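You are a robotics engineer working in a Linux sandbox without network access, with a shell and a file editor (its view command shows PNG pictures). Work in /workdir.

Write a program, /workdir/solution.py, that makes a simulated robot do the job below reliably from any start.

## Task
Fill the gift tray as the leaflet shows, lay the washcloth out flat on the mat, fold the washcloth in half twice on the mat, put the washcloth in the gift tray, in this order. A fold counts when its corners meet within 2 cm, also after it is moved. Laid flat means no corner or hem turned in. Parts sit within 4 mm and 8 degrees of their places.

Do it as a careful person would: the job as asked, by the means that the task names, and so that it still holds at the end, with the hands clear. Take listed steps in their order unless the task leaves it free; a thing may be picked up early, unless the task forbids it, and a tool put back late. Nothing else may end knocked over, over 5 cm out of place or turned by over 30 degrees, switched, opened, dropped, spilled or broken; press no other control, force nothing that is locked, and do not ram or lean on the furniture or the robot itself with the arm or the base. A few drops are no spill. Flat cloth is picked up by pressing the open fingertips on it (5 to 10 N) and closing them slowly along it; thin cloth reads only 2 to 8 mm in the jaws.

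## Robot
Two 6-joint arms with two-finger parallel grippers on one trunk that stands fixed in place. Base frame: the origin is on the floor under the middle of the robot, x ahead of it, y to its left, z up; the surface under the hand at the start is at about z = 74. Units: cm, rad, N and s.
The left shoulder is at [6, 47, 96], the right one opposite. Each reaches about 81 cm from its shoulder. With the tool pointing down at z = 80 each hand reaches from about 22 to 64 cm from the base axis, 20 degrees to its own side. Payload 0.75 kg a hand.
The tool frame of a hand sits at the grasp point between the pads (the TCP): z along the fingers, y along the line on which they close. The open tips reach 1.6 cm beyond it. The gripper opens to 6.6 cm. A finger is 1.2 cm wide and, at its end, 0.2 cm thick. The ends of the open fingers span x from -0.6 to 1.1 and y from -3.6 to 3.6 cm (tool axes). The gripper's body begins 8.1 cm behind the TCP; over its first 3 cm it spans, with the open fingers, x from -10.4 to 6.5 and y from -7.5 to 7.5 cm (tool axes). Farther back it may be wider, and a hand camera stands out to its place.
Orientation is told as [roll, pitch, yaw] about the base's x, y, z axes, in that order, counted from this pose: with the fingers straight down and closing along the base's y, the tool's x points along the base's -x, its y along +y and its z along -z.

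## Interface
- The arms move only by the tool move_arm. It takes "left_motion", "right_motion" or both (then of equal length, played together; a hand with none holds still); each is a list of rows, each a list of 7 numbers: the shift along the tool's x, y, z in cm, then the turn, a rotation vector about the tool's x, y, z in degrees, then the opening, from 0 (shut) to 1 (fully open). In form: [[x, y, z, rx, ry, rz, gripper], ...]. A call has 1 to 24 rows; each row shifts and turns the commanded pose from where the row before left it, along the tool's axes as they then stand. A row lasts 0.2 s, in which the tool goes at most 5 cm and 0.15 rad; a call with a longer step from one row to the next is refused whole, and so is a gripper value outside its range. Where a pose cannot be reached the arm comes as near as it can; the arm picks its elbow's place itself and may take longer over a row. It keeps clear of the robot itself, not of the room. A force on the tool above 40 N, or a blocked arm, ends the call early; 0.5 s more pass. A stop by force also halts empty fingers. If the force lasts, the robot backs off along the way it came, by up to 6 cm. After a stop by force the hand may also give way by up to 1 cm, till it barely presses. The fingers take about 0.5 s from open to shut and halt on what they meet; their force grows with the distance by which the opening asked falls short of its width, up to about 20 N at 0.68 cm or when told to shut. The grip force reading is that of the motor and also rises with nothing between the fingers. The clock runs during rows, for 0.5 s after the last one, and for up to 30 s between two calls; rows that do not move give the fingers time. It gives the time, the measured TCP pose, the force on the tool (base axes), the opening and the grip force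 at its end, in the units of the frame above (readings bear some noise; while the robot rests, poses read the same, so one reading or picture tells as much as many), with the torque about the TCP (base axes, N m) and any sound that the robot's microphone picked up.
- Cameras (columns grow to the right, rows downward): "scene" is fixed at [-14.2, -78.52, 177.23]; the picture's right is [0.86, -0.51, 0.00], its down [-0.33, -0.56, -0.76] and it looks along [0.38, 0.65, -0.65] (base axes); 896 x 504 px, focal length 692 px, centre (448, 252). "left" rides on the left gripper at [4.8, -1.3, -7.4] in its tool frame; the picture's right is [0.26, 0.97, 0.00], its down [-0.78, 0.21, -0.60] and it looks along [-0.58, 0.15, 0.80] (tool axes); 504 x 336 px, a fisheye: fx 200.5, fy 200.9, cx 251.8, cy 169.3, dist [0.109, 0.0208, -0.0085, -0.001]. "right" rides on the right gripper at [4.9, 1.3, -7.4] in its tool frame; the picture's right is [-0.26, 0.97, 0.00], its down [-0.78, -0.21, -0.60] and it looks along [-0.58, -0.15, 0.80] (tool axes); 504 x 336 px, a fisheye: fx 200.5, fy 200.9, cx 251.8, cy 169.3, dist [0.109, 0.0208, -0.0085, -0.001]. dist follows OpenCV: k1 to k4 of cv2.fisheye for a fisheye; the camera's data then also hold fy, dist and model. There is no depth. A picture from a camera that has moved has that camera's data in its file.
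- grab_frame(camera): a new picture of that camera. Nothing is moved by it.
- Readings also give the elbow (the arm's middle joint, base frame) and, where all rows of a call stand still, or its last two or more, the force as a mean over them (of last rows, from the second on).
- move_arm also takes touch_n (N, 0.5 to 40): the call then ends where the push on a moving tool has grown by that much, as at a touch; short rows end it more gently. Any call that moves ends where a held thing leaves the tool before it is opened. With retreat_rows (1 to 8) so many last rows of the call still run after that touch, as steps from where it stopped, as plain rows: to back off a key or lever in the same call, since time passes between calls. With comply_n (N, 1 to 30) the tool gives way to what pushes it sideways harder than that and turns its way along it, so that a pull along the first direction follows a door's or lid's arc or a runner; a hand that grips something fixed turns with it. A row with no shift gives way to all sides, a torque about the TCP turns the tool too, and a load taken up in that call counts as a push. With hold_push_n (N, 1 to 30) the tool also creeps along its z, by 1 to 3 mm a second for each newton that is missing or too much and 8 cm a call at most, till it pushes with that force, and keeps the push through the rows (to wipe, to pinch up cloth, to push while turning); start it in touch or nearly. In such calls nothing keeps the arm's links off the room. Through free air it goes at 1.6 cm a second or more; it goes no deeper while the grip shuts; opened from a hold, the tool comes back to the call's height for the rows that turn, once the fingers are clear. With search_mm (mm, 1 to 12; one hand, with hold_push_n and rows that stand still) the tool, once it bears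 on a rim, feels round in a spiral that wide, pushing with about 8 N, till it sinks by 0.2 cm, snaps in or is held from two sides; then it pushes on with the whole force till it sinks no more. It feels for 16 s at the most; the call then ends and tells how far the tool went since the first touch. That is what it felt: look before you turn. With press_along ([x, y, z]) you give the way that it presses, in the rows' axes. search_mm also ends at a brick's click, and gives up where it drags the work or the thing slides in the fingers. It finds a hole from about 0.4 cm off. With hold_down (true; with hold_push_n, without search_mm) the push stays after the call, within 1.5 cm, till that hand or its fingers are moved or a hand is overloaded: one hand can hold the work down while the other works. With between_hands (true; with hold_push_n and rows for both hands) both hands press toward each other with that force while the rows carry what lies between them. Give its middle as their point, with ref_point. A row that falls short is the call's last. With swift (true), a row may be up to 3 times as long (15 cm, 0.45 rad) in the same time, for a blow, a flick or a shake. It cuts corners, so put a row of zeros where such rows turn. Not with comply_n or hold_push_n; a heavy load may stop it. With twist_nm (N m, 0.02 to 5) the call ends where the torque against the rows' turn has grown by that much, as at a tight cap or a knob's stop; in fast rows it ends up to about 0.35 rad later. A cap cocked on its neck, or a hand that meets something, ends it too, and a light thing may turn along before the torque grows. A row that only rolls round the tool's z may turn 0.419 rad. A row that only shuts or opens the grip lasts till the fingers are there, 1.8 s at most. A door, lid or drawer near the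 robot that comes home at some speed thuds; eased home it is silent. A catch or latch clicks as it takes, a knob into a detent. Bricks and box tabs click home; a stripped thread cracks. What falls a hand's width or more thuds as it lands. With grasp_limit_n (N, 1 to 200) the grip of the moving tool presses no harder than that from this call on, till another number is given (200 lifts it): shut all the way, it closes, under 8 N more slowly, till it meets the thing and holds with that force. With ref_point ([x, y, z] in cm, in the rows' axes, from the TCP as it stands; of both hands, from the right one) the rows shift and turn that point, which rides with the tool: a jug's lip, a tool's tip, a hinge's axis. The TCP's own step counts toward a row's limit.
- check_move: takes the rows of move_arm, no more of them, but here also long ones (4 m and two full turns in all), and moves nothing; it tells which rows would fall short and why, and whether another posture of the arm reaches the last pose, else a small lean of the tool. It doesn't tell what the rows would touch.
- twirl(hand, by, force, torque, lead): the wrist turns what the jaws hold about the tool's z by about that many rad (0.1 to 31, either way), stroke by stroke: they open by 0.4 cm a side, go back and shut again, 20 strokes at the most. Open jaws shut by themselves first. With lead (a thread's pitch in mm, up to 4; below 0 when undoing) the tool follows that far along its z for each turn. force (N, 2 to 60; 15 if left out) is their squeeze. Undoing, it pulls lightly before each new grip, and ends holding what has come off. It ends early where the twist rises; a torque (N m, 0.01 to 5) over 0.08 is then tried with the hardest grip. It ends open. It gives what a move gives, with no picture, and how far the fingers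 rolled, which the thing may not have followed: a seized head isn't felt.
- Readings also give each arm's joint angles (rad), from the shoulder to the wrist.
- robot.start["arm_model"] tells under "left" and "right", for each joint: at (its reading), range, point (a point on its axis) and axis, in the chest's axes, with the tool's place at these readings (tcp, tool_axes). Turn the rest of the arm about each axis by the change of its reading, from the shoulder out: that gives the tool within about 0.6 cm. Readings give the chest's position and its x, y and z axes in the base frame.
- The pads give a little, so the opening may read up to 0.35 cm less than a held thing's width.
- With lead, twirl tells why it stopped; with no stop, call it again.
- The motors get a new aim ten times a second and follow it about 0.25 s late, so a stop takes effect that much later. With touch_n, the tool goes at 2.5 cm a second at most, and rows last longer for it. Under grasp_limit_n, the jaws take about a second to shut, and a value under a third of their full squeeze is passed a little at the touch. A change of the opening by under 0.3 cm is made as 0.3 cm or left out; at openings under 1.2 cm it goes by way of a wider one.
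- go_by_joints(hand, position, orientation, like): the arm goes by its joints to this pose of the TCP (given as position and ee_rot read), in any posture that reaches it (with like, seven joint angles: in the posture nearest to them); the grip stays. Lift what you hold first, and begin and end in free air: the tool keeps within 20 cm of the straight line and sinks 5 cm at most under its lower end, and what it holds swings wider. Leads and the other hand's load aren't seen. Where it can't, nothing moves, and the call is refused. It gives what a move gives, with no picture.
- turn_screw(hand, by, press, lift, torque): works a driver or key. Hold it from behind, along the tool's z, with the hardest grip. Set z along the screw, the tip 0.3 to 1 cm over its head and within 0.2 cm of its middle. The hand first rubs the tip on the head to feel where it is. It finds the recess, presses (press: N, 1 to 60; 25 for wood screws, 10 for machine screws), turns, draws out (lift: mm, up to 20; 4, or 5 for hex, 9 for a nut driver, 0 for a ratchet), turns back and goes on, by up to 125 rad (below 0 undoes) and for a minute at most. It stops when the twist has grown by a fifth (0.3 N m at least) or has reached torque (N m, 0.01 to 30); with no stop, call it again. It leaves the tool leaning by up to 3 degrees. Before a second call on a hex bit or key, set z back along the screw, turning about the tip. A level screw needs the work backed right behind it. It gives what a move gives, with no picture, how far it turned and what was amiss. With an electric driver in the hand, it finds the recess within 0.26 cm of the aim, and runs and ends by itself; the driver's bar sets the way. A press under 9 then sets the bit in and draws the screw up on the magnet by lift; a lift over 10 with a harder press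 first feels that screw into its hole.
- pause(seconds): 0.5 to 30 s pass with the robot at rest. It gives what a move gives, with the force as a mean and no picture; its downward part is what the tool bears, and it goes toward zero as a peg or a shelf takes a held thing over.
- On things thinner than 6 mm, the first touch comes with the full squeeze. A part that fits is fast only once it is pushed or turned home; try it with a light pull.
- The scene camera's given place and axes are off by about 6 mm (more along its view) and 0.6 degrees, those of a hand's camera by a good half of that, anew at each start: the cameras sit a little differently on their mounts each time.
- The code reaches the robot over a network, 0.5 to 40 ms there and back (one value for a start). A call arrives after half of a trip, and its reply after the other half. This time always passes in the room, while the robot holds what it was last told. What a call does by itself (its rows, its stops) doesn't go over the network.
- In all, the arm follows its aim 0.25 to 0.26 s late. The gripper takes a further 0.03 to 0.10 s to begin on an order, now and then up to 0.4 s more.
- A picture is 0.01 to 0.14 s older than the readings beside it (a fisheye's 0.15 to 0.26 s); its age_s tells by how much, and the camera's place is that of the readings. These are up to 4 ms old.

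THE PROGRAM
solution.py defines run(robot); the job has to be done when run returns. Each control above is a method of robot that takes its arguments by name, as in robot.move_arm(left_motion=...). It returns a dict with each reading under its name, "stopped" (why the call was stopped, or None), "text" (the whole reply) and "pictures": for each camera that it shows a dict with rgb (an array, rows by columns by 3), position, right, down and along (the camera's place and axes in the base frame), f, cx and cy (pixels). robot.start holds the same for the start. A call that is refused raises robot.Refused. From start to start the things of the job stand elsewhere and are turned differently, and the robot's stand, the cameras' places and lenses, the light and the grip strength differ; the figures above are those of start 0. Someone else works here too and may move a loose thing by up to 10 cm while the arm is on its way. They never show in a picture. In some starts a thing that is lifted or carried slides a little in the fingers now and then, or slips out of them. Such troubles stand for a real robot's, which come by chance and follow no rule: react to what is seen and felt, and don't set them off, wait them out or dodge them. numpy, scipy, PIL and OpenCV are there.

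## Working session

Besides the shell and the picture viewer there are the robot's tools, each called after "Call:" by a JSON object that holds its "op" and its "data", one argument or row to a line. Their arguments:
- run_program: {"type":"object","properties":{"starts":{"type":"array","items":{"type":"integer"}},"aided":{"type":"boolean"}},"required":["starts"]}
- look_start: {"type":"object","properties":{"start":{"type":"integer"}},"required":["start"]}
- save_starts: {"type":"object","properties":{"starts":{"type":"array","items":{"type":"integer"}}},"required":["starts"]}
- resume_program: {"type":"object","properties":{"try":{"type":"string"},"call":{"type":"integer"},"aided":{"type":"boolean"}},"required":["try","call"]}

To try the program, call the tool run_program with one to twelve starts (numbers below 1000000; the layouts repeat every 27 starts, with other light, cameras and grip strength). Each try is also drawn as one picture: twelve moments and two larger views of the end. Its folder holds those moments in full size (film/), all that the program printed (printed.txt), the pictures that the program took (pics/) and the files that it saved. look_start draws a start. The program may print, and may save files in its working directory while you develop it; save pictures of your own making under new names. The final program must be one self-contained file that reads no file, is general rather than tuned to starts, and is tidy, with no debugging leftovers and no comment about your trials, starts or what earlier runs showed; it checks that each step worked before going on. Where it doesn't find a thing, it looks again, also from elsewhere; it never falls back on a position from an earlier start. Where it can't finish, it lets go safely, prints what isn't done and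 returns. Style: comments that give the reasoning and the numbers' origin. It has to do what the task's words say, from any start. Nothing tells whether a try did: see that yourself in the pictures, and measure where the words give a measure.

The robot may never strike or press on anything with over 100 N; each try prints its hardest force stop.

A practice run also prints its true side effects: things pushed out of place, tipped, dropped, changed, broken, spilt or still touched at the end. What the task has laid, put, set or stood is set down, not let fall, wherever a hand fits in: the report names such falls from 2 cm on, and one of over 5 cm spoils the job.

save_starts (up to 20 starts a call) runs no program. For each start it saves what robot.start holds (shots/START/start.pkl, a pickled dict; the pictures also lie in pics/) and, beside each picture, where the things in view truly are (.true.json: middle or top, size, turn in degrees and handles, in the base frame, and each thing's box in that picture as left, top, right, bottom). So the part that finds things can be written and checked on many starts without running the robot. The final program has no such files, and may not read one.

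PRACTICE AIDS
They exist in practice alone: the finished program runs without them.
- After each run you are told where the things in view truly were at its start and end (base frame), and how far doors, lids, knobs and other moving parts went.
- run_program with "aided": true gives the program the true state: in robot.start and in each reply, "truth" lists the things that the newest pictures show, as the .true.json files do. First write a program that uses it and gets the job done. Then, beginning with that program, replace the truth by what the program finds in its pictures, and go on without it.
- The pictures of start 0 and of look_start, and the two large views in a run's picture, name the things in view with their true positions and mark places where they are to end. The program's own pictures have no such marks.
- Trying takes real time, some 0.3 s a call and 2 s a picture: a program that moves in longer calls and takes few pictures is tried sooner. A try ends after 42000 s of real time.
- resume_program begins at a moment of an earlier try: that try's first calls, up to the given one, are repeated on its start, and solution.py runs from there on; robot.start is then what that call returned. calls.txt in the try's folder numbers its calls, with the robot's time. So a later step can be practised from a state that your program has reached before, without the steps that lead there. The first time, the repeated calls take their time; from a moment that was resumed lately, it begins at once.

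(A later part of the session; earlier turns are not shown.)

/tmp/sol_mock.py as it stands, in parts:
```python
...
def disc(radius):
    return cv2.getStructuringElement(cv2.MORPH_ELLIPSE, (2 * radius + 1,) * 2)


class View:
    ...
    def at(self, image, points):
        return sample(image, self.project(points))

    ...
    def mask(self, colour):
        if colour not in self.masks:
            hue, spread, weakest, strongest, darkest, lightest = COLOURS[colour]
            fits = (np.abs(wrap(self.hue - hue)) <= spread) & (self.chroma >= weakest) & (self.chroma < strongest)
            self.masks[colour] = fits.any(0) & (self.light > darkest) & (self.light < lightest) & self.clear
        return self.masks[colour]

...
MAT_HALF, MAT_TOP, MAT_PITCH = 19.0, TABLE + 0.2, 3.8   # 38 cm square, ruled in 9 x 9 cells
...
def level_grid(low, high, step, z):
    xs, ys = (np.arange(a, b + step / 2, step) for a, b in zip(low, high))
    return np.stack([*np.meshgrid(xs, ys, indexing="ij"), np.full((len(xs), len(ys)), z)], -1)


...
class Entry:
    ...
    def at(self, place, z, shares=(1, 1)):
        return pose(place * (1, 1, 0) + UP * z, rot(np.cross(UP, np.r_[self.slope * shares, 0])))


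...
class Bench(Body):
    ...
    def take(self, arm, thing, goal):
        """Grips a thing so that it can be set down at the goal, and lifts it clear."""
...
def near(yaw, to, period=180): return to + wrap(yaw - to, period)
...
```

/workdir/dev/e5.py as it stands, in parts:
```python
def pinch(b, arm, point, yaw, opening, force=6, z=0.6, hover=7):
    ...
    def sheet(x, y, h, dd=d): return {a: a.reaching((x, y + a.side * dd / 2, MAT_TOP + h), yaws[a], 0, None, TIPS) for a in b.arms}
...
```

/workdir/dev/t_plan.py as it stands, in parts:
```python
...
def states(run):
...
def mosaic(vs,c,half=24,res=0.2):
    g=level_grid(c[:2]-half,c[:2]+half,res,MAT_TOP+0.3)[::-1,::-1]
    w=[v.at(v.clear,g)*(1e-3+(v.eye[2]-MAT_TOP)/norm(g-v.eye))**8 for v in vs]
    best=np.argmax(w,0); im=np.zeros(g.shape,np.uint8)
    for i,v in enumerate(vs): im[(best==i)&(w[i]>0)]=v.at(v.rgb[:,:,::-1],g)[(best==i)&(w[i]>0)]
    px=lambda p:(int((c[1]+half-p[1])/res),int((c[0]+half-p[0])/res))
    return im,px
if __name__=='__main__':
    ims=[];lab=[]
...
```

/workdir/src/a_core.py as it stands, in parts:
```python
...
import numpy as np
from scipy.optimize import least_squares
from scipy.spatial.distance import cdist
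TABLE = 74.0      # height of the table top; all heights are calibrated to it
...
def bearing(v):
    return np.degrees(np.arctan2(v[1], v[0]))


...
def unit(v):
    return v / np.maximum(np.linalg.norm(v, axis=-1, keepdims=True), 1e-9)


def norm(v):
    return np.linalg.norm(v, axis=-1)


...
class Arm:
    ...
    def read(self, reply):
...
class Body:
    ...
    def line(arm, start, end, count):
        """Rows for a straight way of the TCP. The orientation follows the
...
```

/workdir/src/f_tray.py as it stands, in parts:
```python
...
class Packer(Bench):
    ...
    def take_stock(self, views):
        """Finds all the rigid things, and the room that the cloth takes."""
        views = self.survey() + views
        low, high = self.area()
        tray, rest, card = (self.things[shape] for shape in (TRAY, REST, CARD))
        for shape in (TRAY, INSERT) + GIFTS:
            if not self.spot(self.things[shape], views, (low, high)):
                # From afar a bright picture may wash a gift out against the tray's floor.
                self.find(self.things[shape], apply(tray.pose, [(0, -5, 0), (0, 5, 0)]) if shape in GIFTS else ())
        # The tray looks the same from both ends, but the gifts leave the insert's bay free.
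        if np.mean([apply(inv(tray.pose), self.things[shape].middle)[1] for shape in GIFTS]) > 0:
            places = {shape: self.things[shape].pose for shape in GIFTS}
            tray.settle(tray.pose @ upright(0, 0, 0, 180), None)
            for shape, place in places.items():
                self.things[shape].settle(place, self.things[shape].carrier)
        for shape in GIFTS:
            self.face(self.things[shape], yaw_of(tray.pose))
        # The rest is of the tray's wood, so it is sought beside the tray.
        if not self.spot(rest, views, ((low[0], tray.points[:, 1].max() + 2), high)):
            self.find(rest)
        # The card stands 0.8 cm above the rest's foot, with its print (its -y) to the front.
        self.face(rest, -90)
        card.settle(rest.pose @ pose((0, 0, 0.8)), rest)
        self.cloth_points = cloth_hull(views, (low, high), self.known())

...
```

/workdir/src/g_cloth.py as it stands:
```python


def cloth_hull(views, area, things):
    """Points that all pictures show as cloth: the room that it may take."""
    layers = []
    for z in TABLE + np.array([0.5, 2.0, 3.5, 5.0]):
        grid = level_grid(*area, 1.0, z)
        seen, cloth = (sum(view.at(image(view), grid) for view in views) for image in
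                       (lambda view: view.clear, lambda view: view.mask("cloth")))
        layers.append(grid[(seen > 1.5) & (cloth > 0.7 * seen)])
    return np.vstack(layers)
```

View /workdir/dev/v.png

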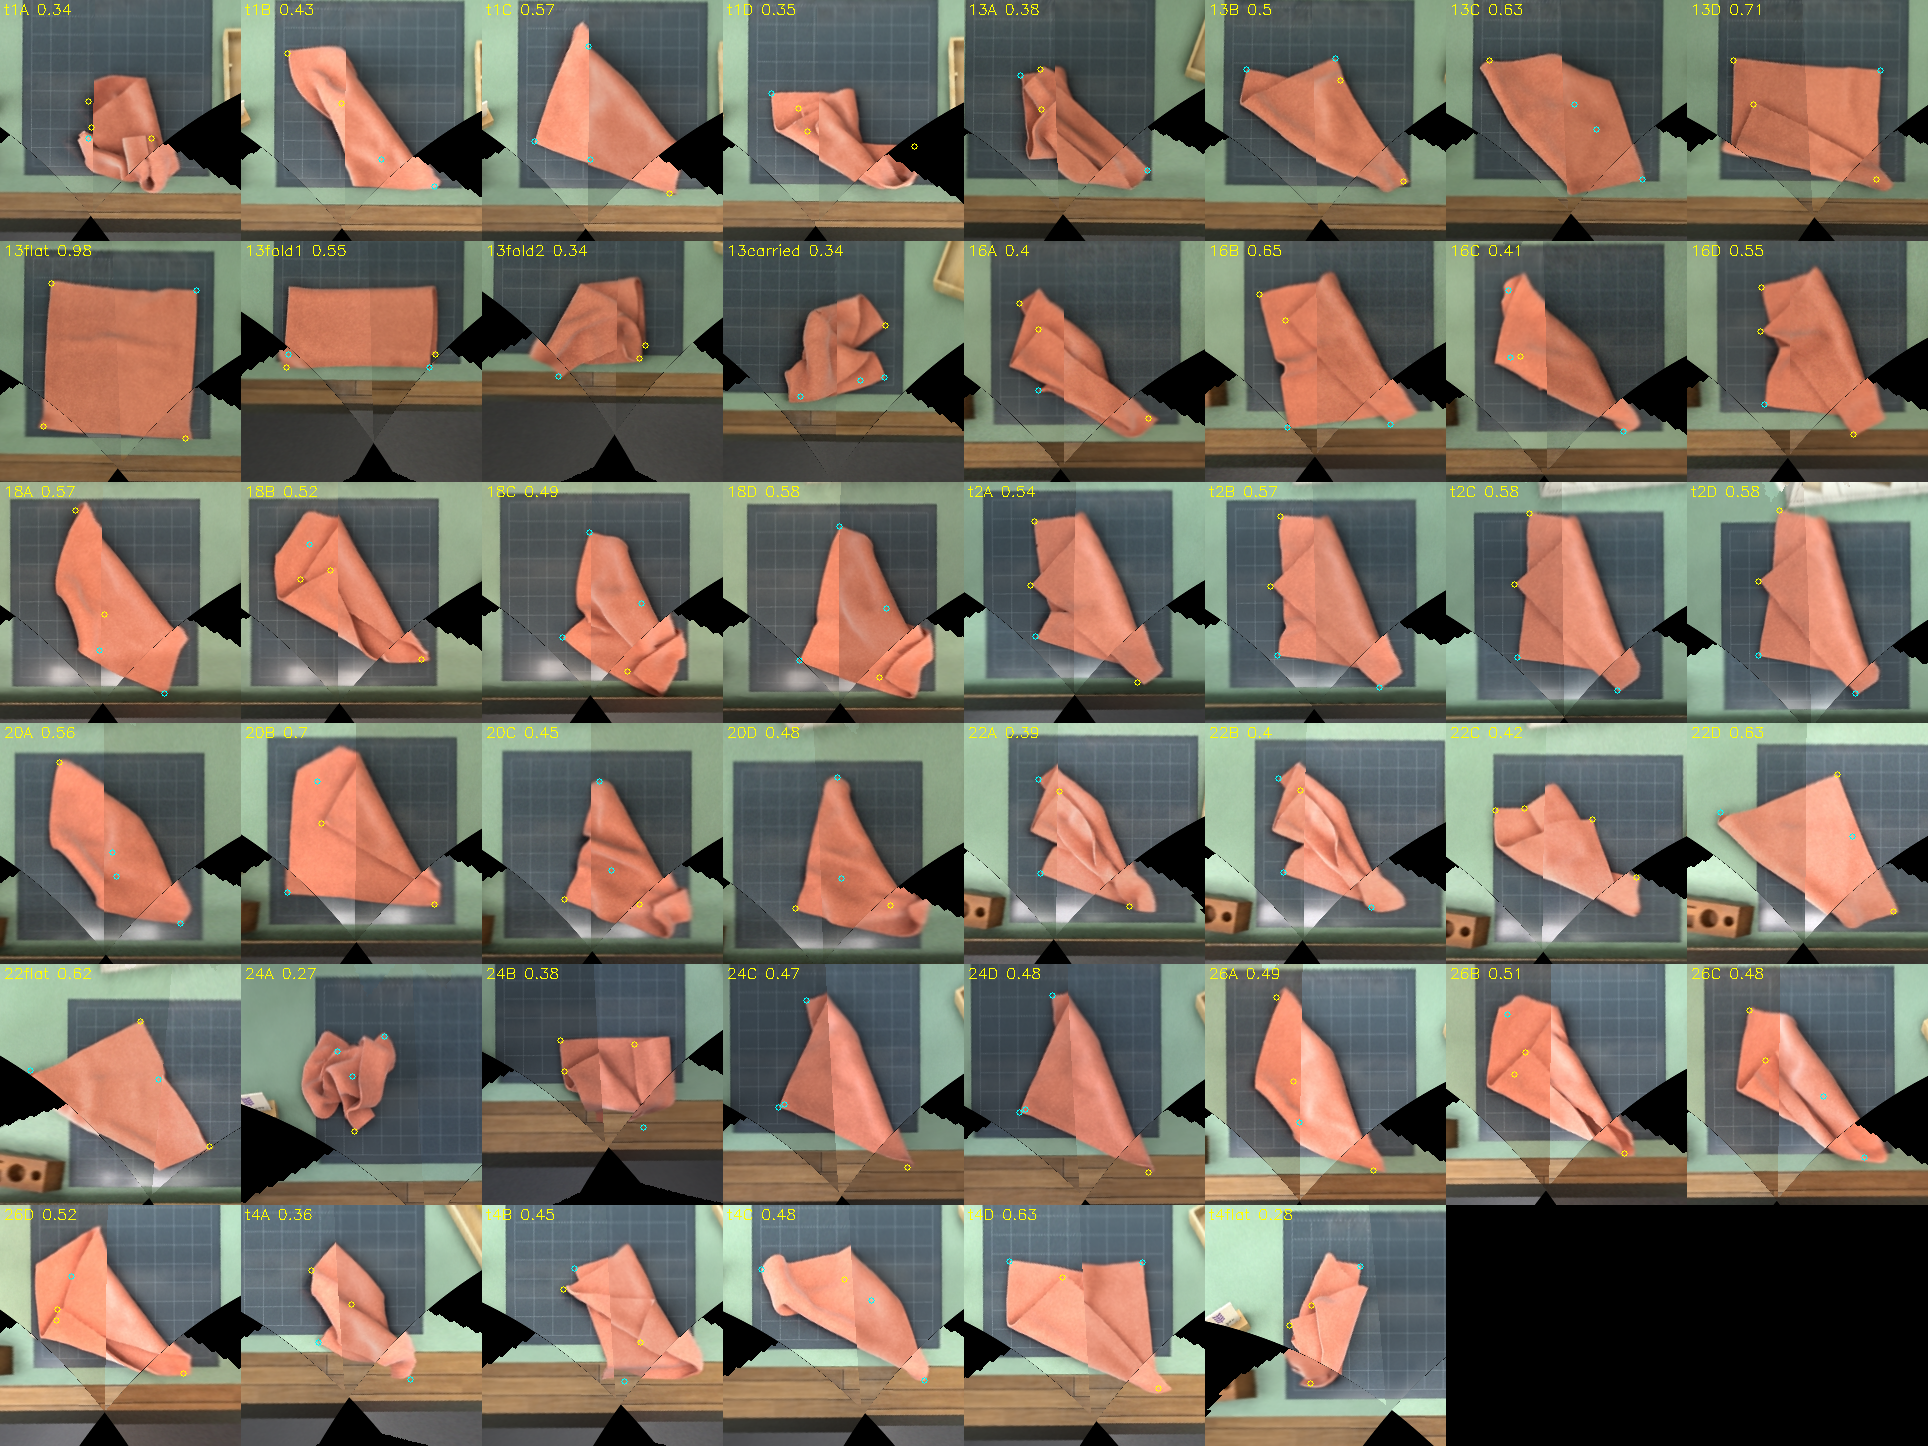

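```bash
cd /workdir
cat runs/007_start13/printed.txt | tail -2; cat runs/006_start13/printed.txt | tail -2; cat runs/013_start135/printed.txt | tail -1; sed -n 70,80p runs/006_start13/calls.txt | cut -c1-160
cat > src/g_outline.py <<'EOF'


# ---------------------------------------------------------------------------
# The cloth as seen from above
# ---------------------------------------------------------------------------

CLOTH_SIDE = 29.7   # measured on the flat cloth
CELL = 0.2          # the size of a pixel on the table, seen from 40 cm


def cloth_hull(views, area):
    """Points that all pictures show as cloth: the room that it may take."""
    layers = []
    for z in TABLE + np.array([0.5, 2.0, 3.5, 5.0]):
        grid = level_grid(*area, 1.0, z)
        seen, cloth = (sum(view.at(image(view), grid) for view in views) for image in
                       (lambda view: view.clear, lambda view: view.mask("cloth")))
        layers.append(grid[(seen > 1.5) & (cloth > 0.7 * seen)])
    return np.vstack(layers)


class Tip:
    """A convex corner of the outline: its number on the outline, its place, the
    direction in which it points and its angles (degrees) at 2.5 and 6 cm from it."""

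    def __init__(self, index, point, outward, angles):
        self.index, self.point, self.outward, self.angles = index, point, outward, angles
        # A true corner of the cloth is square at both distances.
        self.squareness = np.exp(-np.sum(((np.array(angles) - 90) / (28, 35)) ** 2))


class Outline:
    """The largest patch of a level plane that no picture shows as anything but cloth.
    A part that stands up hides ground from one side only, so two sides give its footprint."""

    def __init__(self, views, area, z=MAT_TOP + 0.25):
        grid = level_grid(*area, CELL, z)
        shown = np.array([view.at(view.clear, grid) > 0.99 for view in views])
        cloth = np.where(shown, [view.at(view.mask("cloth"), grid) for view in views], 1.0).min(0)
        seen = shown.any(0)
        patch = cv2.morphologyEx(np.uint8((cloth > 0.5) & seen), cv2.MORPH_CLOSE, disc(2))
        patch = cv2.morphologyEx(patch, cv2.MORPH_OPEN, disc(1))
        contours = cv2.findContours(patch, cv2.RETR_EXTERNAL, cv2.CHAIN_APPROX_NONE)[0]
        contour = max(contours, key=cv2.contourArea, default=np.zeros((1, 1, 2), np.int32))
        self.area = cv2.contourArea(contour) * CELL ** 2
        columns, rows = contour[:, 0].T
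        # Evenly spaced points, anticlockwise, and whether the pictures show what lies beyond each.
        points = gaussian_filter1d(grid[rows, columns], 1.2, axis=0, mode="wrap")
        lengths = np.cumsum(norm(points - np.roll(points, 1, axis=0)))
        marks = np.arange(0, lengths[-1] + 1e-9, CELL)
        self.points = np.array([np.interp(marks, lengths, axis) for axis in points.T]).T
        open_view = cv2.erode(np.uint8(seen), disc(2), borderValue=0)
        self.real = np.interp(marks, lengths, open_view[rows, columns]) > 0.99
        self.middle = self.points.mean(0)

    def angles(self, distance):
        """The inner angle at each point, between the points so far before and after it."""
        before, after = (np.roll(self.points, int(way * distance / CELL), axis=0) - self.points for way in (1, -1))
        return np.degrees(np.arctan2(np.cross(after, before)[:, 2], (before * after).sum(1))) % 360, unit(unit(before) + unit(after))

    def tips(self):
        (near, inward), (far, _) = self.angles(2.5), self.angles(6.0)
        span = int(2.5 / CELL)
        sharpest = minimum_filter1d(near, 2 * span + 1, mode="wrap")
        whole = minimum_filter1d(self.real, 2 * span + 1, mode="wrap")
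        return [Tip(k, self.points[k], -inward[k], (near[k], far[k]))
                for k in np.flatnonzero((near == sharpest) & (near < 140) & whole)]

    def bulge(self, first, second):
        """How far the outline stands out, and in, from the straight line between two of
        its points, going anticlockwise from the first."""
        part = np.roll(self.points, -first, axis=0)[:(second - first) % len(self.points) + 1]
        beside = np.cross(part - part[0], unit(part[-1] - part[0]))[:, 2]
        return beside.max(), -beside.min()

    def box(self):
        """The corners of the four-sided figure whose sides fit the outline, anticlockwise,
        and the farthest that the outline strays from it."""
        corners = cv2.boxPoints(cv2.minAreaRect(np.float32(self.points[:, :2]))).astype(float)
        corners = corners[np.argsort([bearing(corner - corners.mean(0)) for corner in corners])]
        points = self.points[:, :2]
        for _ in range(3):
            along = unit(np.roll(corners, -1, axis=0) - corners)
            normals = np.c_[along[:, 1], -along[:, 0]]
            beside = points @ normals.T - (corners * normals).sum(1)
            lines = []
            for side in range(4):
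                own = points[(beside.argmax(1) == side) & self.real]
                own = own if len(own) > 5 else corners[[side, (side + 1) % 4]]
                dx, dy, x, y = cv2.fitLine(np.float32(own), cv2.DIST_HUBER, 0.3, 0.01, 0.01).ravel()
                lines.append(np.cross([x, y, 1.0], [x + dx, y + dy, 1.0]))
            crossings = np.cross(np.roll(lines, 1, axis=0), lines)
            corners = crossings[:, :2] / np.where(np.abs(crossings[:, 2:]) < 1e-6, 1e-6, crossings[:, 2:])
        stray = max(np.abs(beside.max(1)).max(), cdist(corners, points).min(1).max() - 0.4)
        return np.c_[corners, np.full(4, self.points[0, 2])], stray
EOF
git rm -q --cached src/g_cloth.py 2>/dev/null; rm src/g_cloth.py
sed -i 's/^from scipy.optimize import least_squares/from scipy.ndimage import gaussian_filter1d, minimum_filter1d\nfrom scipy.optimize import least_squares/' src/a_core.py
sed -i 's/cloth_hull(views, (low, high), self.known())/cloth_hull(views, (low, high))/' src/f_tray.py
cat > dev/t_out.py <<'EOF'
exec(open('/workdir/dev/t_plan.py').read().split("if __name__")[0])
ims=[];lab=[]
for r in sys.argv[1:]:
    for name,vs,C,mat in states(r):
        im,px=mosaic(vs,np.r_[(C.min(0)+C.max(0))[:2]/2]); t0=time.time()
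        o=Outline(vs,((16,-45),(70,45)))
        for p,k in zip(o.points,o.real): cv2.circle(im,px(p),0,(0,255,0) if k else (0,0,255),1)
        for t in o.tips():
            cv2.line(im,px(t.point),px(t.point+3*t.outward),(255,255,255),1); cv2.putText(im,'%d'%(10*t.squareness),px(t.point+4*t.outward),0,0.4,(255,255,255))
        for i,p in enumerate(C): cv2.circle(im,px(p),3,(255,255,0),1)
        B,s=o.box()
        if s<2: print(name,'sides',norm(B-np.roll(B,1,0)),'stray',round(s,2),'area',round(o.area),'corner err',cdist(B[:,:2],C[:,:2]).min(1),round(time.time()-t0,2))
        ims.append(im); lab.append(name+' %d'%o.area)
sheet(ims,8,labels=lab,scale=1.0)
EOF
python3 dev/t_out.py 007_start{13,16,18,2,20,22}
```

```text
sim 377.2 real 2411 cpu 10
[146 t170] spread 15.513542471015445
sim 170.3 real 1377 cpu 6
sim 368.6 real 977 cpu 29
70 76.9 s move_arm
71 79.3 s move_arm
72 81.2 s move_arm
73 82.3 s pause
74 82.3 s grab_frame
75 82.3 s grab_frame
76 82.4 s grab_frame
77 85.0 s move_arm
78 86.5 s move_arm
79 88.5 s move_arm
80 90.0 s move_arm
13flat 0.98 sides [29.81 29.13 29.66 29.46] stray 0.55 area 873 corner err [0.71 0.53 0.34 0.91] 0.04
13fold1 0.55 sides [30.9  15.42 29.72 15.44] stray 1.11 area 467 corner err [ 1.57 13.41 13.04  0.94] 0.04
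13fold2 0.34 sides [23.35 16.42 12.23 19.9 ] stray 1.85 area 291 corner err [ 1.05 13.42 17.7   6.32] 0.04
16A 0.4 sides [28.23  6.4  37.24 16.97] stray 1.74 area 348 corner err [5.71 1.62 4.85 7.8 ] 0.04
16B 0.65 sides [24.43 31.45 15.44 27.45] stray 1.44 area 568 corner err [ 4.58 13.07  0.65  0.51] 0.04
22D 0.63 sides [10.24 30.06 26.29 34.03] stray 1.37 area 533 corner err [0.86 0.49 2.58 9.55] 0.04
```

View /workdir/dev/v.png

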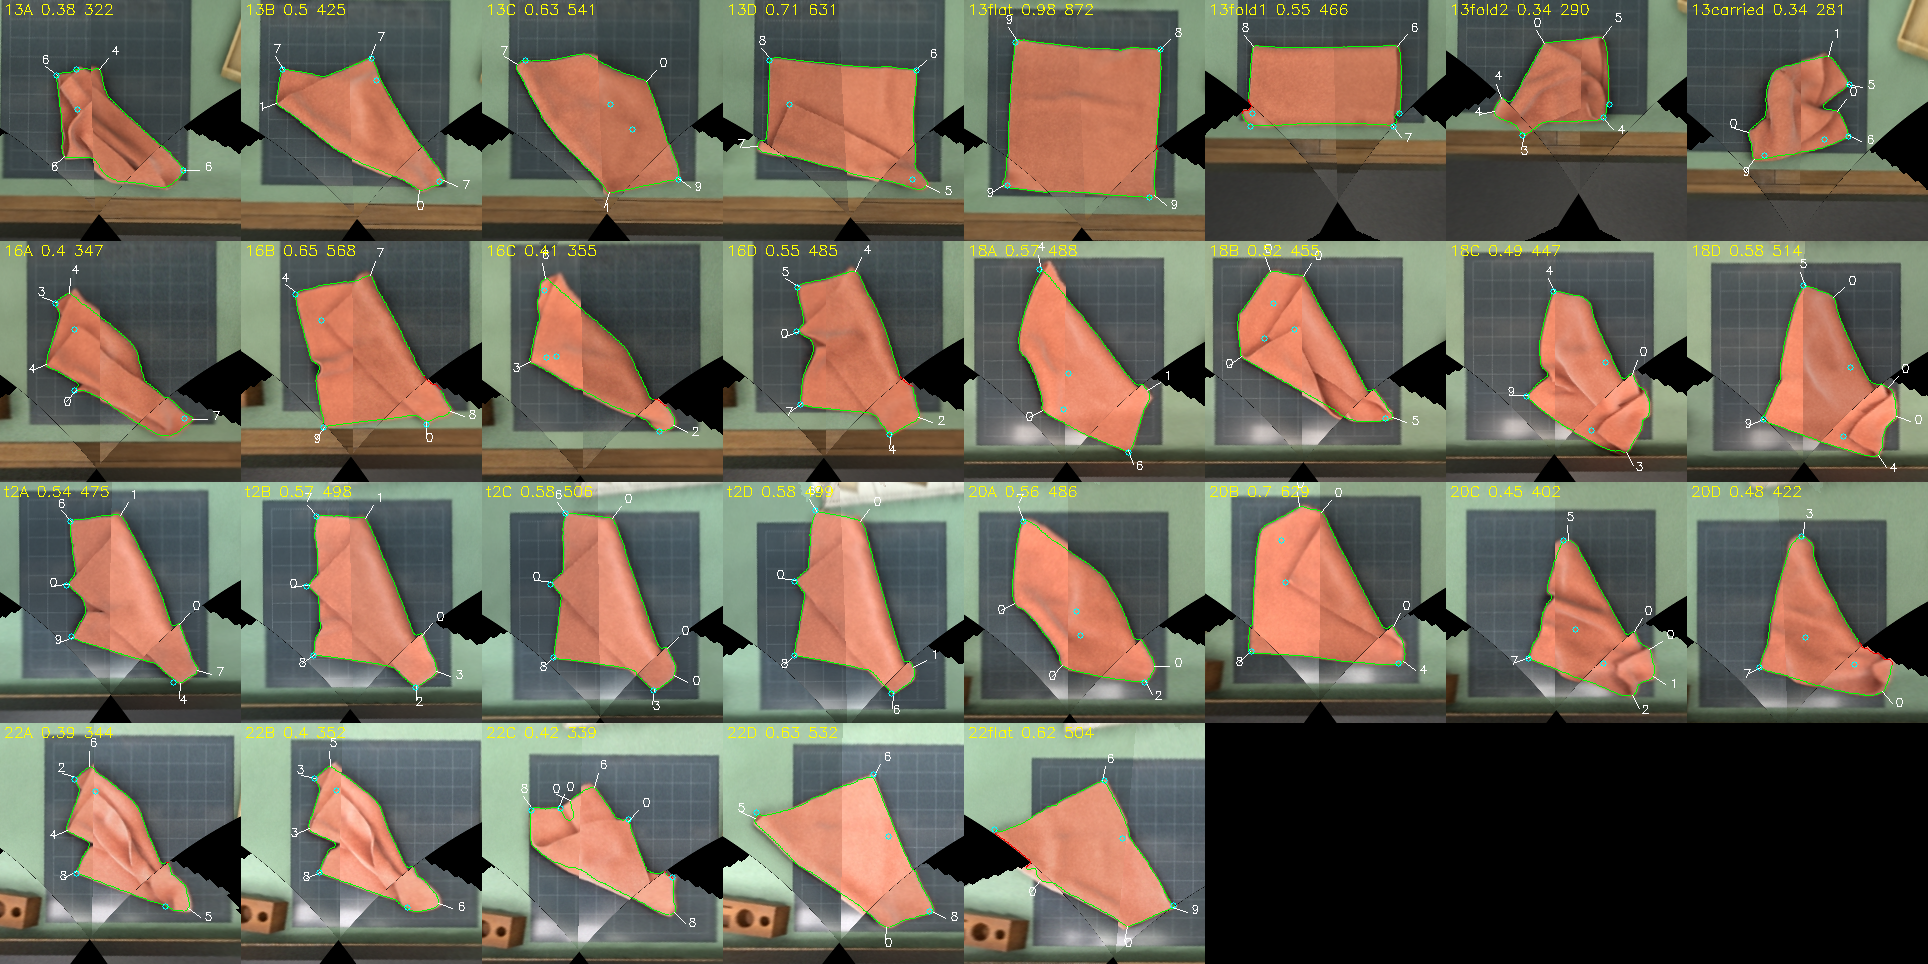

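```bash
cd /workdir; wc -l src/*.py dev/*.py | tail -50; cat src/a_core.py
```

```text
   441 src/a_core.py
   335 src/b_view.py
    97 src/c_shapes.py
   181 src/d_things.py
   491 src/e_bench.py
   306 src/f_tray.py
    95 src/g_outline.py
    50 dev/cal1.py
    17 dev/cal2.py
    23 dev/cal3.py
    33 dev/col.py
    41 dev/e2.py
    32 dev/e3.py
   100 dev/e4.py
   115 dev/e5.py
    32 dev/e6.py
    24 dev/e7.py
    48 dev/explib.py
    33 dev/fing.py
    69 dev/geo.py
    18 dev/jt.py
    30 dev/lay.py
    16 dev/lay2.py
    41 dev/log.py
    33 dev/meas.py
    30 dev/mock.py
    10 dev/mont.py
    14 dev/mv.py
    13 dev/ov.py
    57 dev/rd.py
    10 dev/s.py
    13 dev/sheet.py
    10 dev/show.py
    19 dev/sw.py
    31 dev/t_ask.py
    10 dev/t_cal.py
    12 dev/t_find.py
    16 dev/t_mat.py
    17 dev/t_mock5.py
    52 dev/t_mock7.py
    14 dev/t_out.py
    25 dev/t_plan.py
    24 dev/t_refit.py
     8 dev/truth.py
     9 dev/tt.py
    26 dev/xc.py
  3121 total
import copy
import itertools

import cv2
import numpy as np
from scipy.ndimage import gaussian_filter1d, minimum_filter1d
from scipy.optimize import least_squares
from scipy.spatial.distance import cdist

TABLE = 74.0      # height of the table top; all heights are calibrated to it
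TIP = 1.6         # the fingertips reach this far beyond the TCP
TIPS = np.array([0.4, 0.0, TIP])   # the middle between their ends, in the tool frame
FULL_OPEN = 6.6   # widest opening of the jaws
UP = np.array([0.0, 0.0, 1.0])
DOWN_AXES = np.diag([-1.0, 1.0, -1.0])   # tool axes at roll = pitch = yaw = 0


class Trouble(Exception):
    """A step did not work; the text says which."""


class Lost(Trouble):
    """A move, a grasp or a placing failed in a way that is worth another try."""


# ---------------------------------------------------------------------------
# Poses (4 x 4 matrices, cm; angles named yaw or tilt are in degrees)
# ---------------------------------------------------------------------------

def rot(vector):
    return cv2.Rodrigues(np.array(vector, float))[0]


def rotvec(R):
    axis = np.array([R[2, 1] - R[1, 2], R[0, 2] - R[2, 0], R[1, 0] - R[0, 1]]) / 2
    sin, cos = np.linalg.norm(axis), (np.trace(R) - 1) / 2
    if cos < -0.9:
        return cv2.Rodrigues(np.ascontiguousarray(R))[0].ravel()
    return axis * (np.arctan2(sin, cos) / sin if sin > 1e-12 else 1.0)


def pose(position=(0, 0, 0), R=None):
    M = np.eye(4)
    M[:3, 3] = position
    if R is not None:
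        M[:3, :3] = R
    return M


def spin(yaw):
    return rot(UP * np.radians(yaw))


def upright(x, y, z, yaw):
    return pose((x, y, z), spin(yaw))


def yaw_of(M):
    return bearing(M[:2, 0])


def bearing(v):
    return np.degrees(np.arctan2(v[1], v[0]))


def heading(yaw):
    return spin(yaw)[:, 0]


def wrap(angle, period=360.0):
    return (angle + period / 2) % period - period / 2


def unit(v):
    return v / np.maximum(np.linalg.norm(v, axis=-1, keepdims=True), 1e-9)


def norm(v):
    return np.linalg.norm(v, axis=-1)


def inv(M):
    return pose(-M[:3, :3].T @ M[:3, 3], M[:3, :3].T)


def apply(M, points):
    return np.asarray(points, float) @ M[:3, :3].T + M[:3, 3]


def from_six(v):
    return pose(v[:3], rot(v[3:]))


def to_six(M):
    return np.r_[M[:3, 3], rotvec(M[:3, :3])]


def shifted(M, by):
    return pose(M[:3, 3] + by, M[:3, :3])


def raised(M, height):
    return shifted(M, UP * height)


def orthonormal(R):
    u, _, vt = np.linalg.svd(R)
    return u @ vt


def camera_pose(picture):
    axes = np.c_[picture["right"], picture["down"], picture["along"]]
    return pose(picture["position"], orthonormal(axes))


# ---------------------------------------------------------------------------
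# Arms
# ---------------------------------------------------------------------------

JOINTS = [0, 1, 3, 4, 5, 6]   # the third of the seven readings is a dummy
HAND_LENGTH = 20.0            # wrist centre to TCP, from the arm model
WRIST_REACH = 59.3            # upper arm 30.6 + forearm 30, less a bend of the elbow
ELBOW_LIMIT = 2.47            # the arm silently stays short of bends over about 2.53 rad
# Friction and gravity leave each joint this far from its aim (rad) after a move
# up (1) or down (-1) its range. They are first values; each arm refines them.
JOINT_LAG = {1: (-0.006, 0.002, 0.0, -0.005, -0.004, -0.008), -1: (0.006, 0.022, 0.02, 0.005, 0.006, 0.008)}
# The robot keeps these corners of the hand (fingers, rail, camera, back; tool
# axes) off its base plate. They and the limits come from check_move's answers.
HAND_CORNERS = np.array([[x, side * y, z] for side in (1, -1) for x, y, z in (
    (1.5, 3.6, 1.6), (2.2, 4.9, -1.0), (-1.6, 4.9, -1.0), (3.3, 7.4, -4.2), (-3.4, 7.4, -4.2), (6.6, 1.5, -6.4),
    (-9.8, 2.0, -9.5))])
PLATE_FRONT, PLATE_TOP = 18.7, 84.5


class Arm:
    """Kinematics and state of one arm.

    The readings come from the motors and are off by constant joint offsets.
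    `nominal` maps joints to the pose that the robot reports and is commanded
    in; `true` maps them to where the hand really is, once calibrated.
    """

    def __init__(self, name, start):
        model = start["arm_model"][name]
        chest = np.array(start["chest position"])
        self.name = name
        self.side = 1 if name == "left" else -1
        self.rest = np.array(model["at"])[JOINTS]
        self.range = np.array(model["range"])[JOINTS]
        self.points = np.array(model["point"])[JOINTS] + chest
        self.axes = unit(np.array(model["axis"])[JOINTS])
        self.home = pose(model["tcp"] + chest, orthonormal(np.array(model["tool_axes"]).T))
        self.shoulder = self.points[1]
        self.errors = np.zeros(18)   # joint offsets, camera mount, arm base
        self.lag = {way: np.array(lag) for way, lag in JOINT_LAG.items()}
        self.opening, self.view = 1.0, None
        self.read(start)
        self.lose_aim()
        self.mounts = [to_six(inv(self.nominal(self.q)) @ camera_pose(start["pictures"][name]))]

    def read(self, reply):
        roll, pitch, yaw = reply[self.name + "_ee_rot"]
        R = rot([0, 0, yaw]) @ rot([0, pitch, 0]) @ rot([roll, 0, 0]) @ DOWN_AXES
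        # The pose is told to 0.1 mm, the joints only to 1 mrad: refine them.
        joints = np.array(reply[self.name + "_joint angles"])[JOINTS]
        self.q = self.invert(pose(reply[self.name + "_position"], R), joints)
        self.force = np.array(reply[self.name + "_contact_force"])
        self.width = reply[self.name + "_gripper_width"]
        self.squeeze = reply[self.name + "_gripper_force"]

    def chain(self, q):
        """Tool pose and its Jacobian by the product of the joints' turns."""
        M, axes, points = np.eye(4), [], []
        for axis, point, angle in zip(self.axes, self.points, q - self.rest):
            axes.append(M[:3, :3] @ axis)
            points.append(apply(M, point))
            R = rot(axis * angle)
            M = M @ pose(point - R @ point, R)
        M = M @ self.home
        return M, np.vstack([np.cross(axes, M[:3, 3] - np.array(points)).T, np.array(axes).T])

    def nominal(self, q):
        return self.chain(q)[0]

    def invert(self, target, q):
        """Damped Newton steps from q to the joints of a nominal pose."""
        scale = np.r_[1, 1, 1, [HAND_LENGTH] * 3]
        for _ in range(40):
            M, J = self.chain(q)
            miss = scale * np.r_[target[:3, 3] - M[:3, 3], rotvec(target[:3, :3] @ M[:3, :3].T)]
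            if np.abs(miss).max() < 1e-3:
                break
            J = J * scale[:, None]
            step = np.linalg.solve(J.T @ J + 0.05 * np.eye(6), J.T @ miss)
            q = q + step / max(1.0, np.abs(step).max() / 0.4)
        return q

    def base(self, errors):
        return pose(self.shoulder) @ from_six(errors[12:]) @ pose(-self.shoulder)

    def true(self, q, errors=None):
        errors = self.errors if errors is None else errors
        return self.base(errors) @ self.nominal(q + errors[:6])

    def mount(self, errors=None):
        """True pose of the camera in the tool frame."""
        errors = self.errors if errors is None else errors
        return from_six(errors[6:12]) @ self.told_mount()

    def told_mount(self):
        return from_six(np.mean(self.mounts, axis=0))

    @property
    def tool(self):
        return self.true(self.q)

    pose = tool

    def solve(self, target, reach=WRIST_REACH):
        """Joints (elbow up, wrist unflipped) for a true pose, or None."""
        target = inv(self.base(self.errors)) @ target
        wrist = target[:3, 3] - HAND_LENGTH * target[:3, 2] - self.shoulder
        if norm(wrist) > reach:
            return None
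        azimuth = np.radians(bearing(wrist))
        q = np.array([azimuth * self.axes[0, 2], 0.3, 1.4, 0.0, 1.2, 0.0])
        sideways = self.nominal(q)[:3, :2].T @ target[:3, 0]
        q[5] = np.arctan2(sideways[1], sideways[0]) * np.sign(self.axes[5] @ self.home[:3, 2])
        q = self.invert(target, q)
        if norm(to_six(inv(self.nominal(q)) @ target)) > 0.02:
            return None
        q = q - self.errors[:6]
        q[5] = wrap(q[5], 2 * np.pi)
        inside = (q > self.range[:, 0] + 0.05) & (q < self.range[:, 1] - 0.05)
        # A nearly straight wrist would make the forearm spin: keep it bent.
        return q if inside.all() and q[4] > 0.15 and abs(q[3]) < 1.4 else None

    def meets_plate(self, M):
        x, y, z = apply(M, HAND_CORNERS).T
        # The arms' own feet stand on the plate and are taller.
        wall = np.where(np.abs(np.abs(y) - abs(self.shoulder[1])) < 12, PLATE_TOP + 6, PLATE_TOP)
        return ((x < PLATE_FRONT) & (z < wall)).any()

    def can(self, *poses):
        """Whether the arm reaches all these poses with some room to spare."""
        for M in poses:
            q = None if self.meets_plate(M) else self.solve(M, WRIST_REACH - 0.5)
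            if q is None or q[2] > ELBOW_LIMIT:
                return False
        return True

    def azimuth(self, point):
        return bearing(np.asarray(point)[:2] - self.shoulder[:2])

    def hand(self, point, yaw, tilt=0.0, lean=None, held=(0, 0, 0)):
        """Tool pose with its point `held` at a place: fingers down and the camera
        looking along yaw, then tilted so that the fingers point toward the
        direction lean (away from the shoulder, if none is given)."""
        lean = self.azimuth(point) if lean is None else lean
        R = rot(np.radians(tilt) * heading(lean - 90)) @ spin(yaw) @ DOWN_AXES
        return pose(np.array(point) - R @ held, R)

    def leaning(self, M, held=(0, 0, 0)):
        """A pose, tilted about a point of the tool as far as the arm needs to reach it."""
        point = apply(M, held)
        for tilt in np.radians(np.arange(0, 70, 2)):
            R = rot(tilt * heading(self.azimuth(point) - 90)) @ M[:3, :3]
            if norm(point - R @ held - HAND_LENGTH * R[:, 2] - self.shoulder) < WRIST_REACH - 1.5:
                break
        return pose(point - R @ held, R)

    def reaching(self, point, yaw, tilt=0.0, held=(0, 0, 0)):
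        return self.leaning(self.hand(point, yaw, tilt, None, held), held)

    def viewing(self, point, distance, yaw, tilt=0.0, ahead=8.0):
        """A pose from which the camera sees a point so many degrees ahead of the
        fingers' direction. The fingers leave -8 to 18 degrees free."""
        for more in range(int(tilt), 75, 3):
            M = self.hand(point, yaw, more)
            sight = rot([0, -np.radians(ahead), 0])[:, 2]
            M[:3, 3] = point - M[:3, :3] @ (distance * sight + self.mount()[:3, 3])
            if self.can(M):
                return M
        return None

    def lose_aim(self):
        """Rows count from the robot's aim, which is unknown at first and after a
        stop or a push. The next long free move shows it again."""
        self.aim, self.lost_aim = self.q - (self.lag[1] + self.lag[-1]) / 2, True

    def aim_for(self, q, q_from):
        """The aim that friction turns into the joints q, coming from q_from."""
        ways = [q - q_from > 0.002, q - q_from < -0.002]
        return q - np.select(ways, [self.lag[1], self.lag[-1]], self.q - self.aim)

    def learn(self, turned):
        """After a free move, joints that slid show their lag, or else the aim."""
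        slid = np.abs(turned) > 0.03
        surplus = (self.q - self.aim - np.where(turned > 0, self.lag[1], self.lag[-1])) * slid
        if self.lost_aim or np.abs(surplus).max() > 0.04:
            self.aim, self.lost_aim = self.aim + surplus, slid.sum() < 5
        else:
            for way in self.lag:
                self.lag[way] += 0.25 * surplus * (np.sign(turned) == way)


def eased(count):
    """Shares of a path after each of so many rows, slower at both ends."""
    middle = np.arange(count) + 0.5
    steps = np.minimum(1.0, np.minimum(middle, count - middle) / 1.5)
    return np.cumsum(steps) / steps.sum()


class Body:
    """Both arms: motion, grip and pictures."""

    def __init__(self, robot):
        self.robot = robot
        self.left, self.right = self.arms = [Arm(name, robot.start) for name in ("left", "right")]
        self.moved = False
        self.table_colour = {}

    def call(self, control, **arguments):
        try:
            reply = getattr(self.robot, control)(**arguments)
        except self.robot.Refused as refusal:
            raise Trouble(f"{control} was refused: {refusal}") from None
        for arm in self.arms:
            arm.read(reply)
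        self.moved = control != "pause"
        return reply

    def pause(self, seconds=0.5):
        self.call("pause", seconds=seconds)

    @staticmethod
    def line(arm, start, end, count):
        """Rows for a straight way of the TCP. The orientation follows the
        joints, so that the wrist turns the way that its range allows."""
        first, last = arm.nominal(start), arm.nominal(end)
        rows, before = [], first
        for share in eased(count):
            M = arm.nominal(start + share * (end - start))
            M[:3, 3] = first[:3, 3] + share * (last[:3, 3] - first[:3, 3])
            rows.append(to_six(inv(before) @ M))
            before = M
        return np.array(rows)

    def play(self, aims, speed=20.0, openings=None, **options):
        """Runs the arms together through their lists of aims; False if stopped."""
        rows = {arm: [] for arm in aims}
        for leg in range(len(next(iter(aims.values())))):
            for count in itertools.count(1):
                lines = [self.line(arm, ([arm.aim] + way)[leg], way[leg], count) for arm, way in aims.items()]
                steps = np.vstack(lines)
                # A row lasts 0.2 s and may turn by 0.15 rad.
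                if norm(steps[:, :3]).max() <= speed * 0.2 and norm(steps[:, 3:]).max() <= 0.145:
                    break
            for arm, steps in zip(aims, lines):
                rows[arm].extend(steps)
        for arm, way in aims.items():
            if openings and arm in openings:
                arm.opening = float(np.clip(openings[arm] / FULL_OPEN, 0, 1))
            rows[arm] = [[*map(float, row[:3]), *map(float, np.degrees(row[3:])), arm.opening]
                         for row in rows[arm]]
            arm.aim = way[-1]
        for first in range(0, len(rows[arm]), 24):
            motions = {arm.name + "_motion": rows[arm][first:first + 24] for arm in aims}
            reply = self.call("move_arm", **motions, **options)
            if reply["stopped"] or "out of reach" in reply["text"]:
                for arm in aims:
                    arm.lose_aim()
                return False
        return True

    def move_both(self, paths, speed=20.0, openings=None, free=True, **options):
        """Moves hands through lists of true poses; False if stopped on the way.
        `free` says that nothing but a light load acts on the hands at the end."""
        aims, last_start = {}, {}
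        for arm, path in paths.items():
            joints = [arm.solve(M, WRIST_REACH + 0.7) for M in path]
            if any(q is None for q in joints):
                raise Lost(f"the {arm.name} hand cannot reach {path[-1][:3, 3].round()}")
            aims[arm] = [arm.aim_for(q, before) for q, before in zip(joints, [arm.q] + joints)]
            last_start[arm] = ([arm.q] + joints)[-2]
        arrived = self.play(aims, speed, openings, **options)
        if arrived and free:
            for arm in paths:
                arm.learn(arm.q - last_start[arm])
        return arrived

    def move(self, arm, *path, speed=20.0, opening=None, **options):
        return self.move_both({arm: path}, speed, None if opening is None else {arm: opening}, **options)

    def creep(self, arm, target, point=(0, 0, 0), within=0.12, tries=3):
        """Corrects a pose in free air till a point of the tool is where the target
        has it. Every move scatters by about 1 mm, so less is a matter of luck."""
        def miss():
            return norm((apply(arm.tool, point) - apply(target, point)) * (1, 1, 0.5))

        for _ in range(tries):
            if miss() < within:
                break
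            self.move(arm, target, speed=5.0)
        return miss()

    def push(self, arm, force, rows, opening=None, **options):
        """Presses straight down with a force for so many rows; then, if an
        opening is given, the jaws go to it while the push lasts."""
        motion = [[0.0] * 6 + [arm.opening]] * rows
        if opening is not None:
            arm.opening = opening / FULL_OPEN
            motion += [[0.0] * 6 + [arm.opening]] * 2
        reply = self.call("move_arm", **{arm.name + "_motion": motion}, hold_push_n=force,
                          press_along=(-arm.tool[2, :3]).tolist(), **options)
        arm.lose_aim()
        return reply

    def grip(self, arms, opening, limit=200):
        """Sets the jaws of one or two hands; the second row lets them settle."""
        arms = arms if isinstance(arms, (list, tuple)) else [arms]
        for arm in arms:
            arm.opening = float(np.clip(opening / FULL_OPEN, 0, 1))
        motions = {arm.name + "_motion": [[0.0] * 6 + [arm.opening]] * 2 for arm in arms}
        self.call("move_arm", **motions, grasp_limit_n=limit)

    def look(self, arm):
        """A picture from a hand, with the calibrated pose of its camera."""
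        if self.moved:
            self.pause()   # pictures are 0.26 s old, and the arm trails by as much
        picture = self.robot.grab_frame(camera=arm.name)["pictures"][arm.name]
        told = camera_pose(picture)
        if len(arm.mounts) < 6:
            arm.mounts.append(to_six(inv(arm.nominal(arm.q)) @ told))
        arm.q = arm.invert(told @ inv(arm.told_mount()), arm.q)
        view = View(picture, arm.tool @ arm.mount(), arm)
        if arm.name not in self.table_colour:
            self.table_colour[arm.name] = view.find_table_colour()
        view.balance(self.table_colour[arm.name])
        arm.view = view
        return view
```

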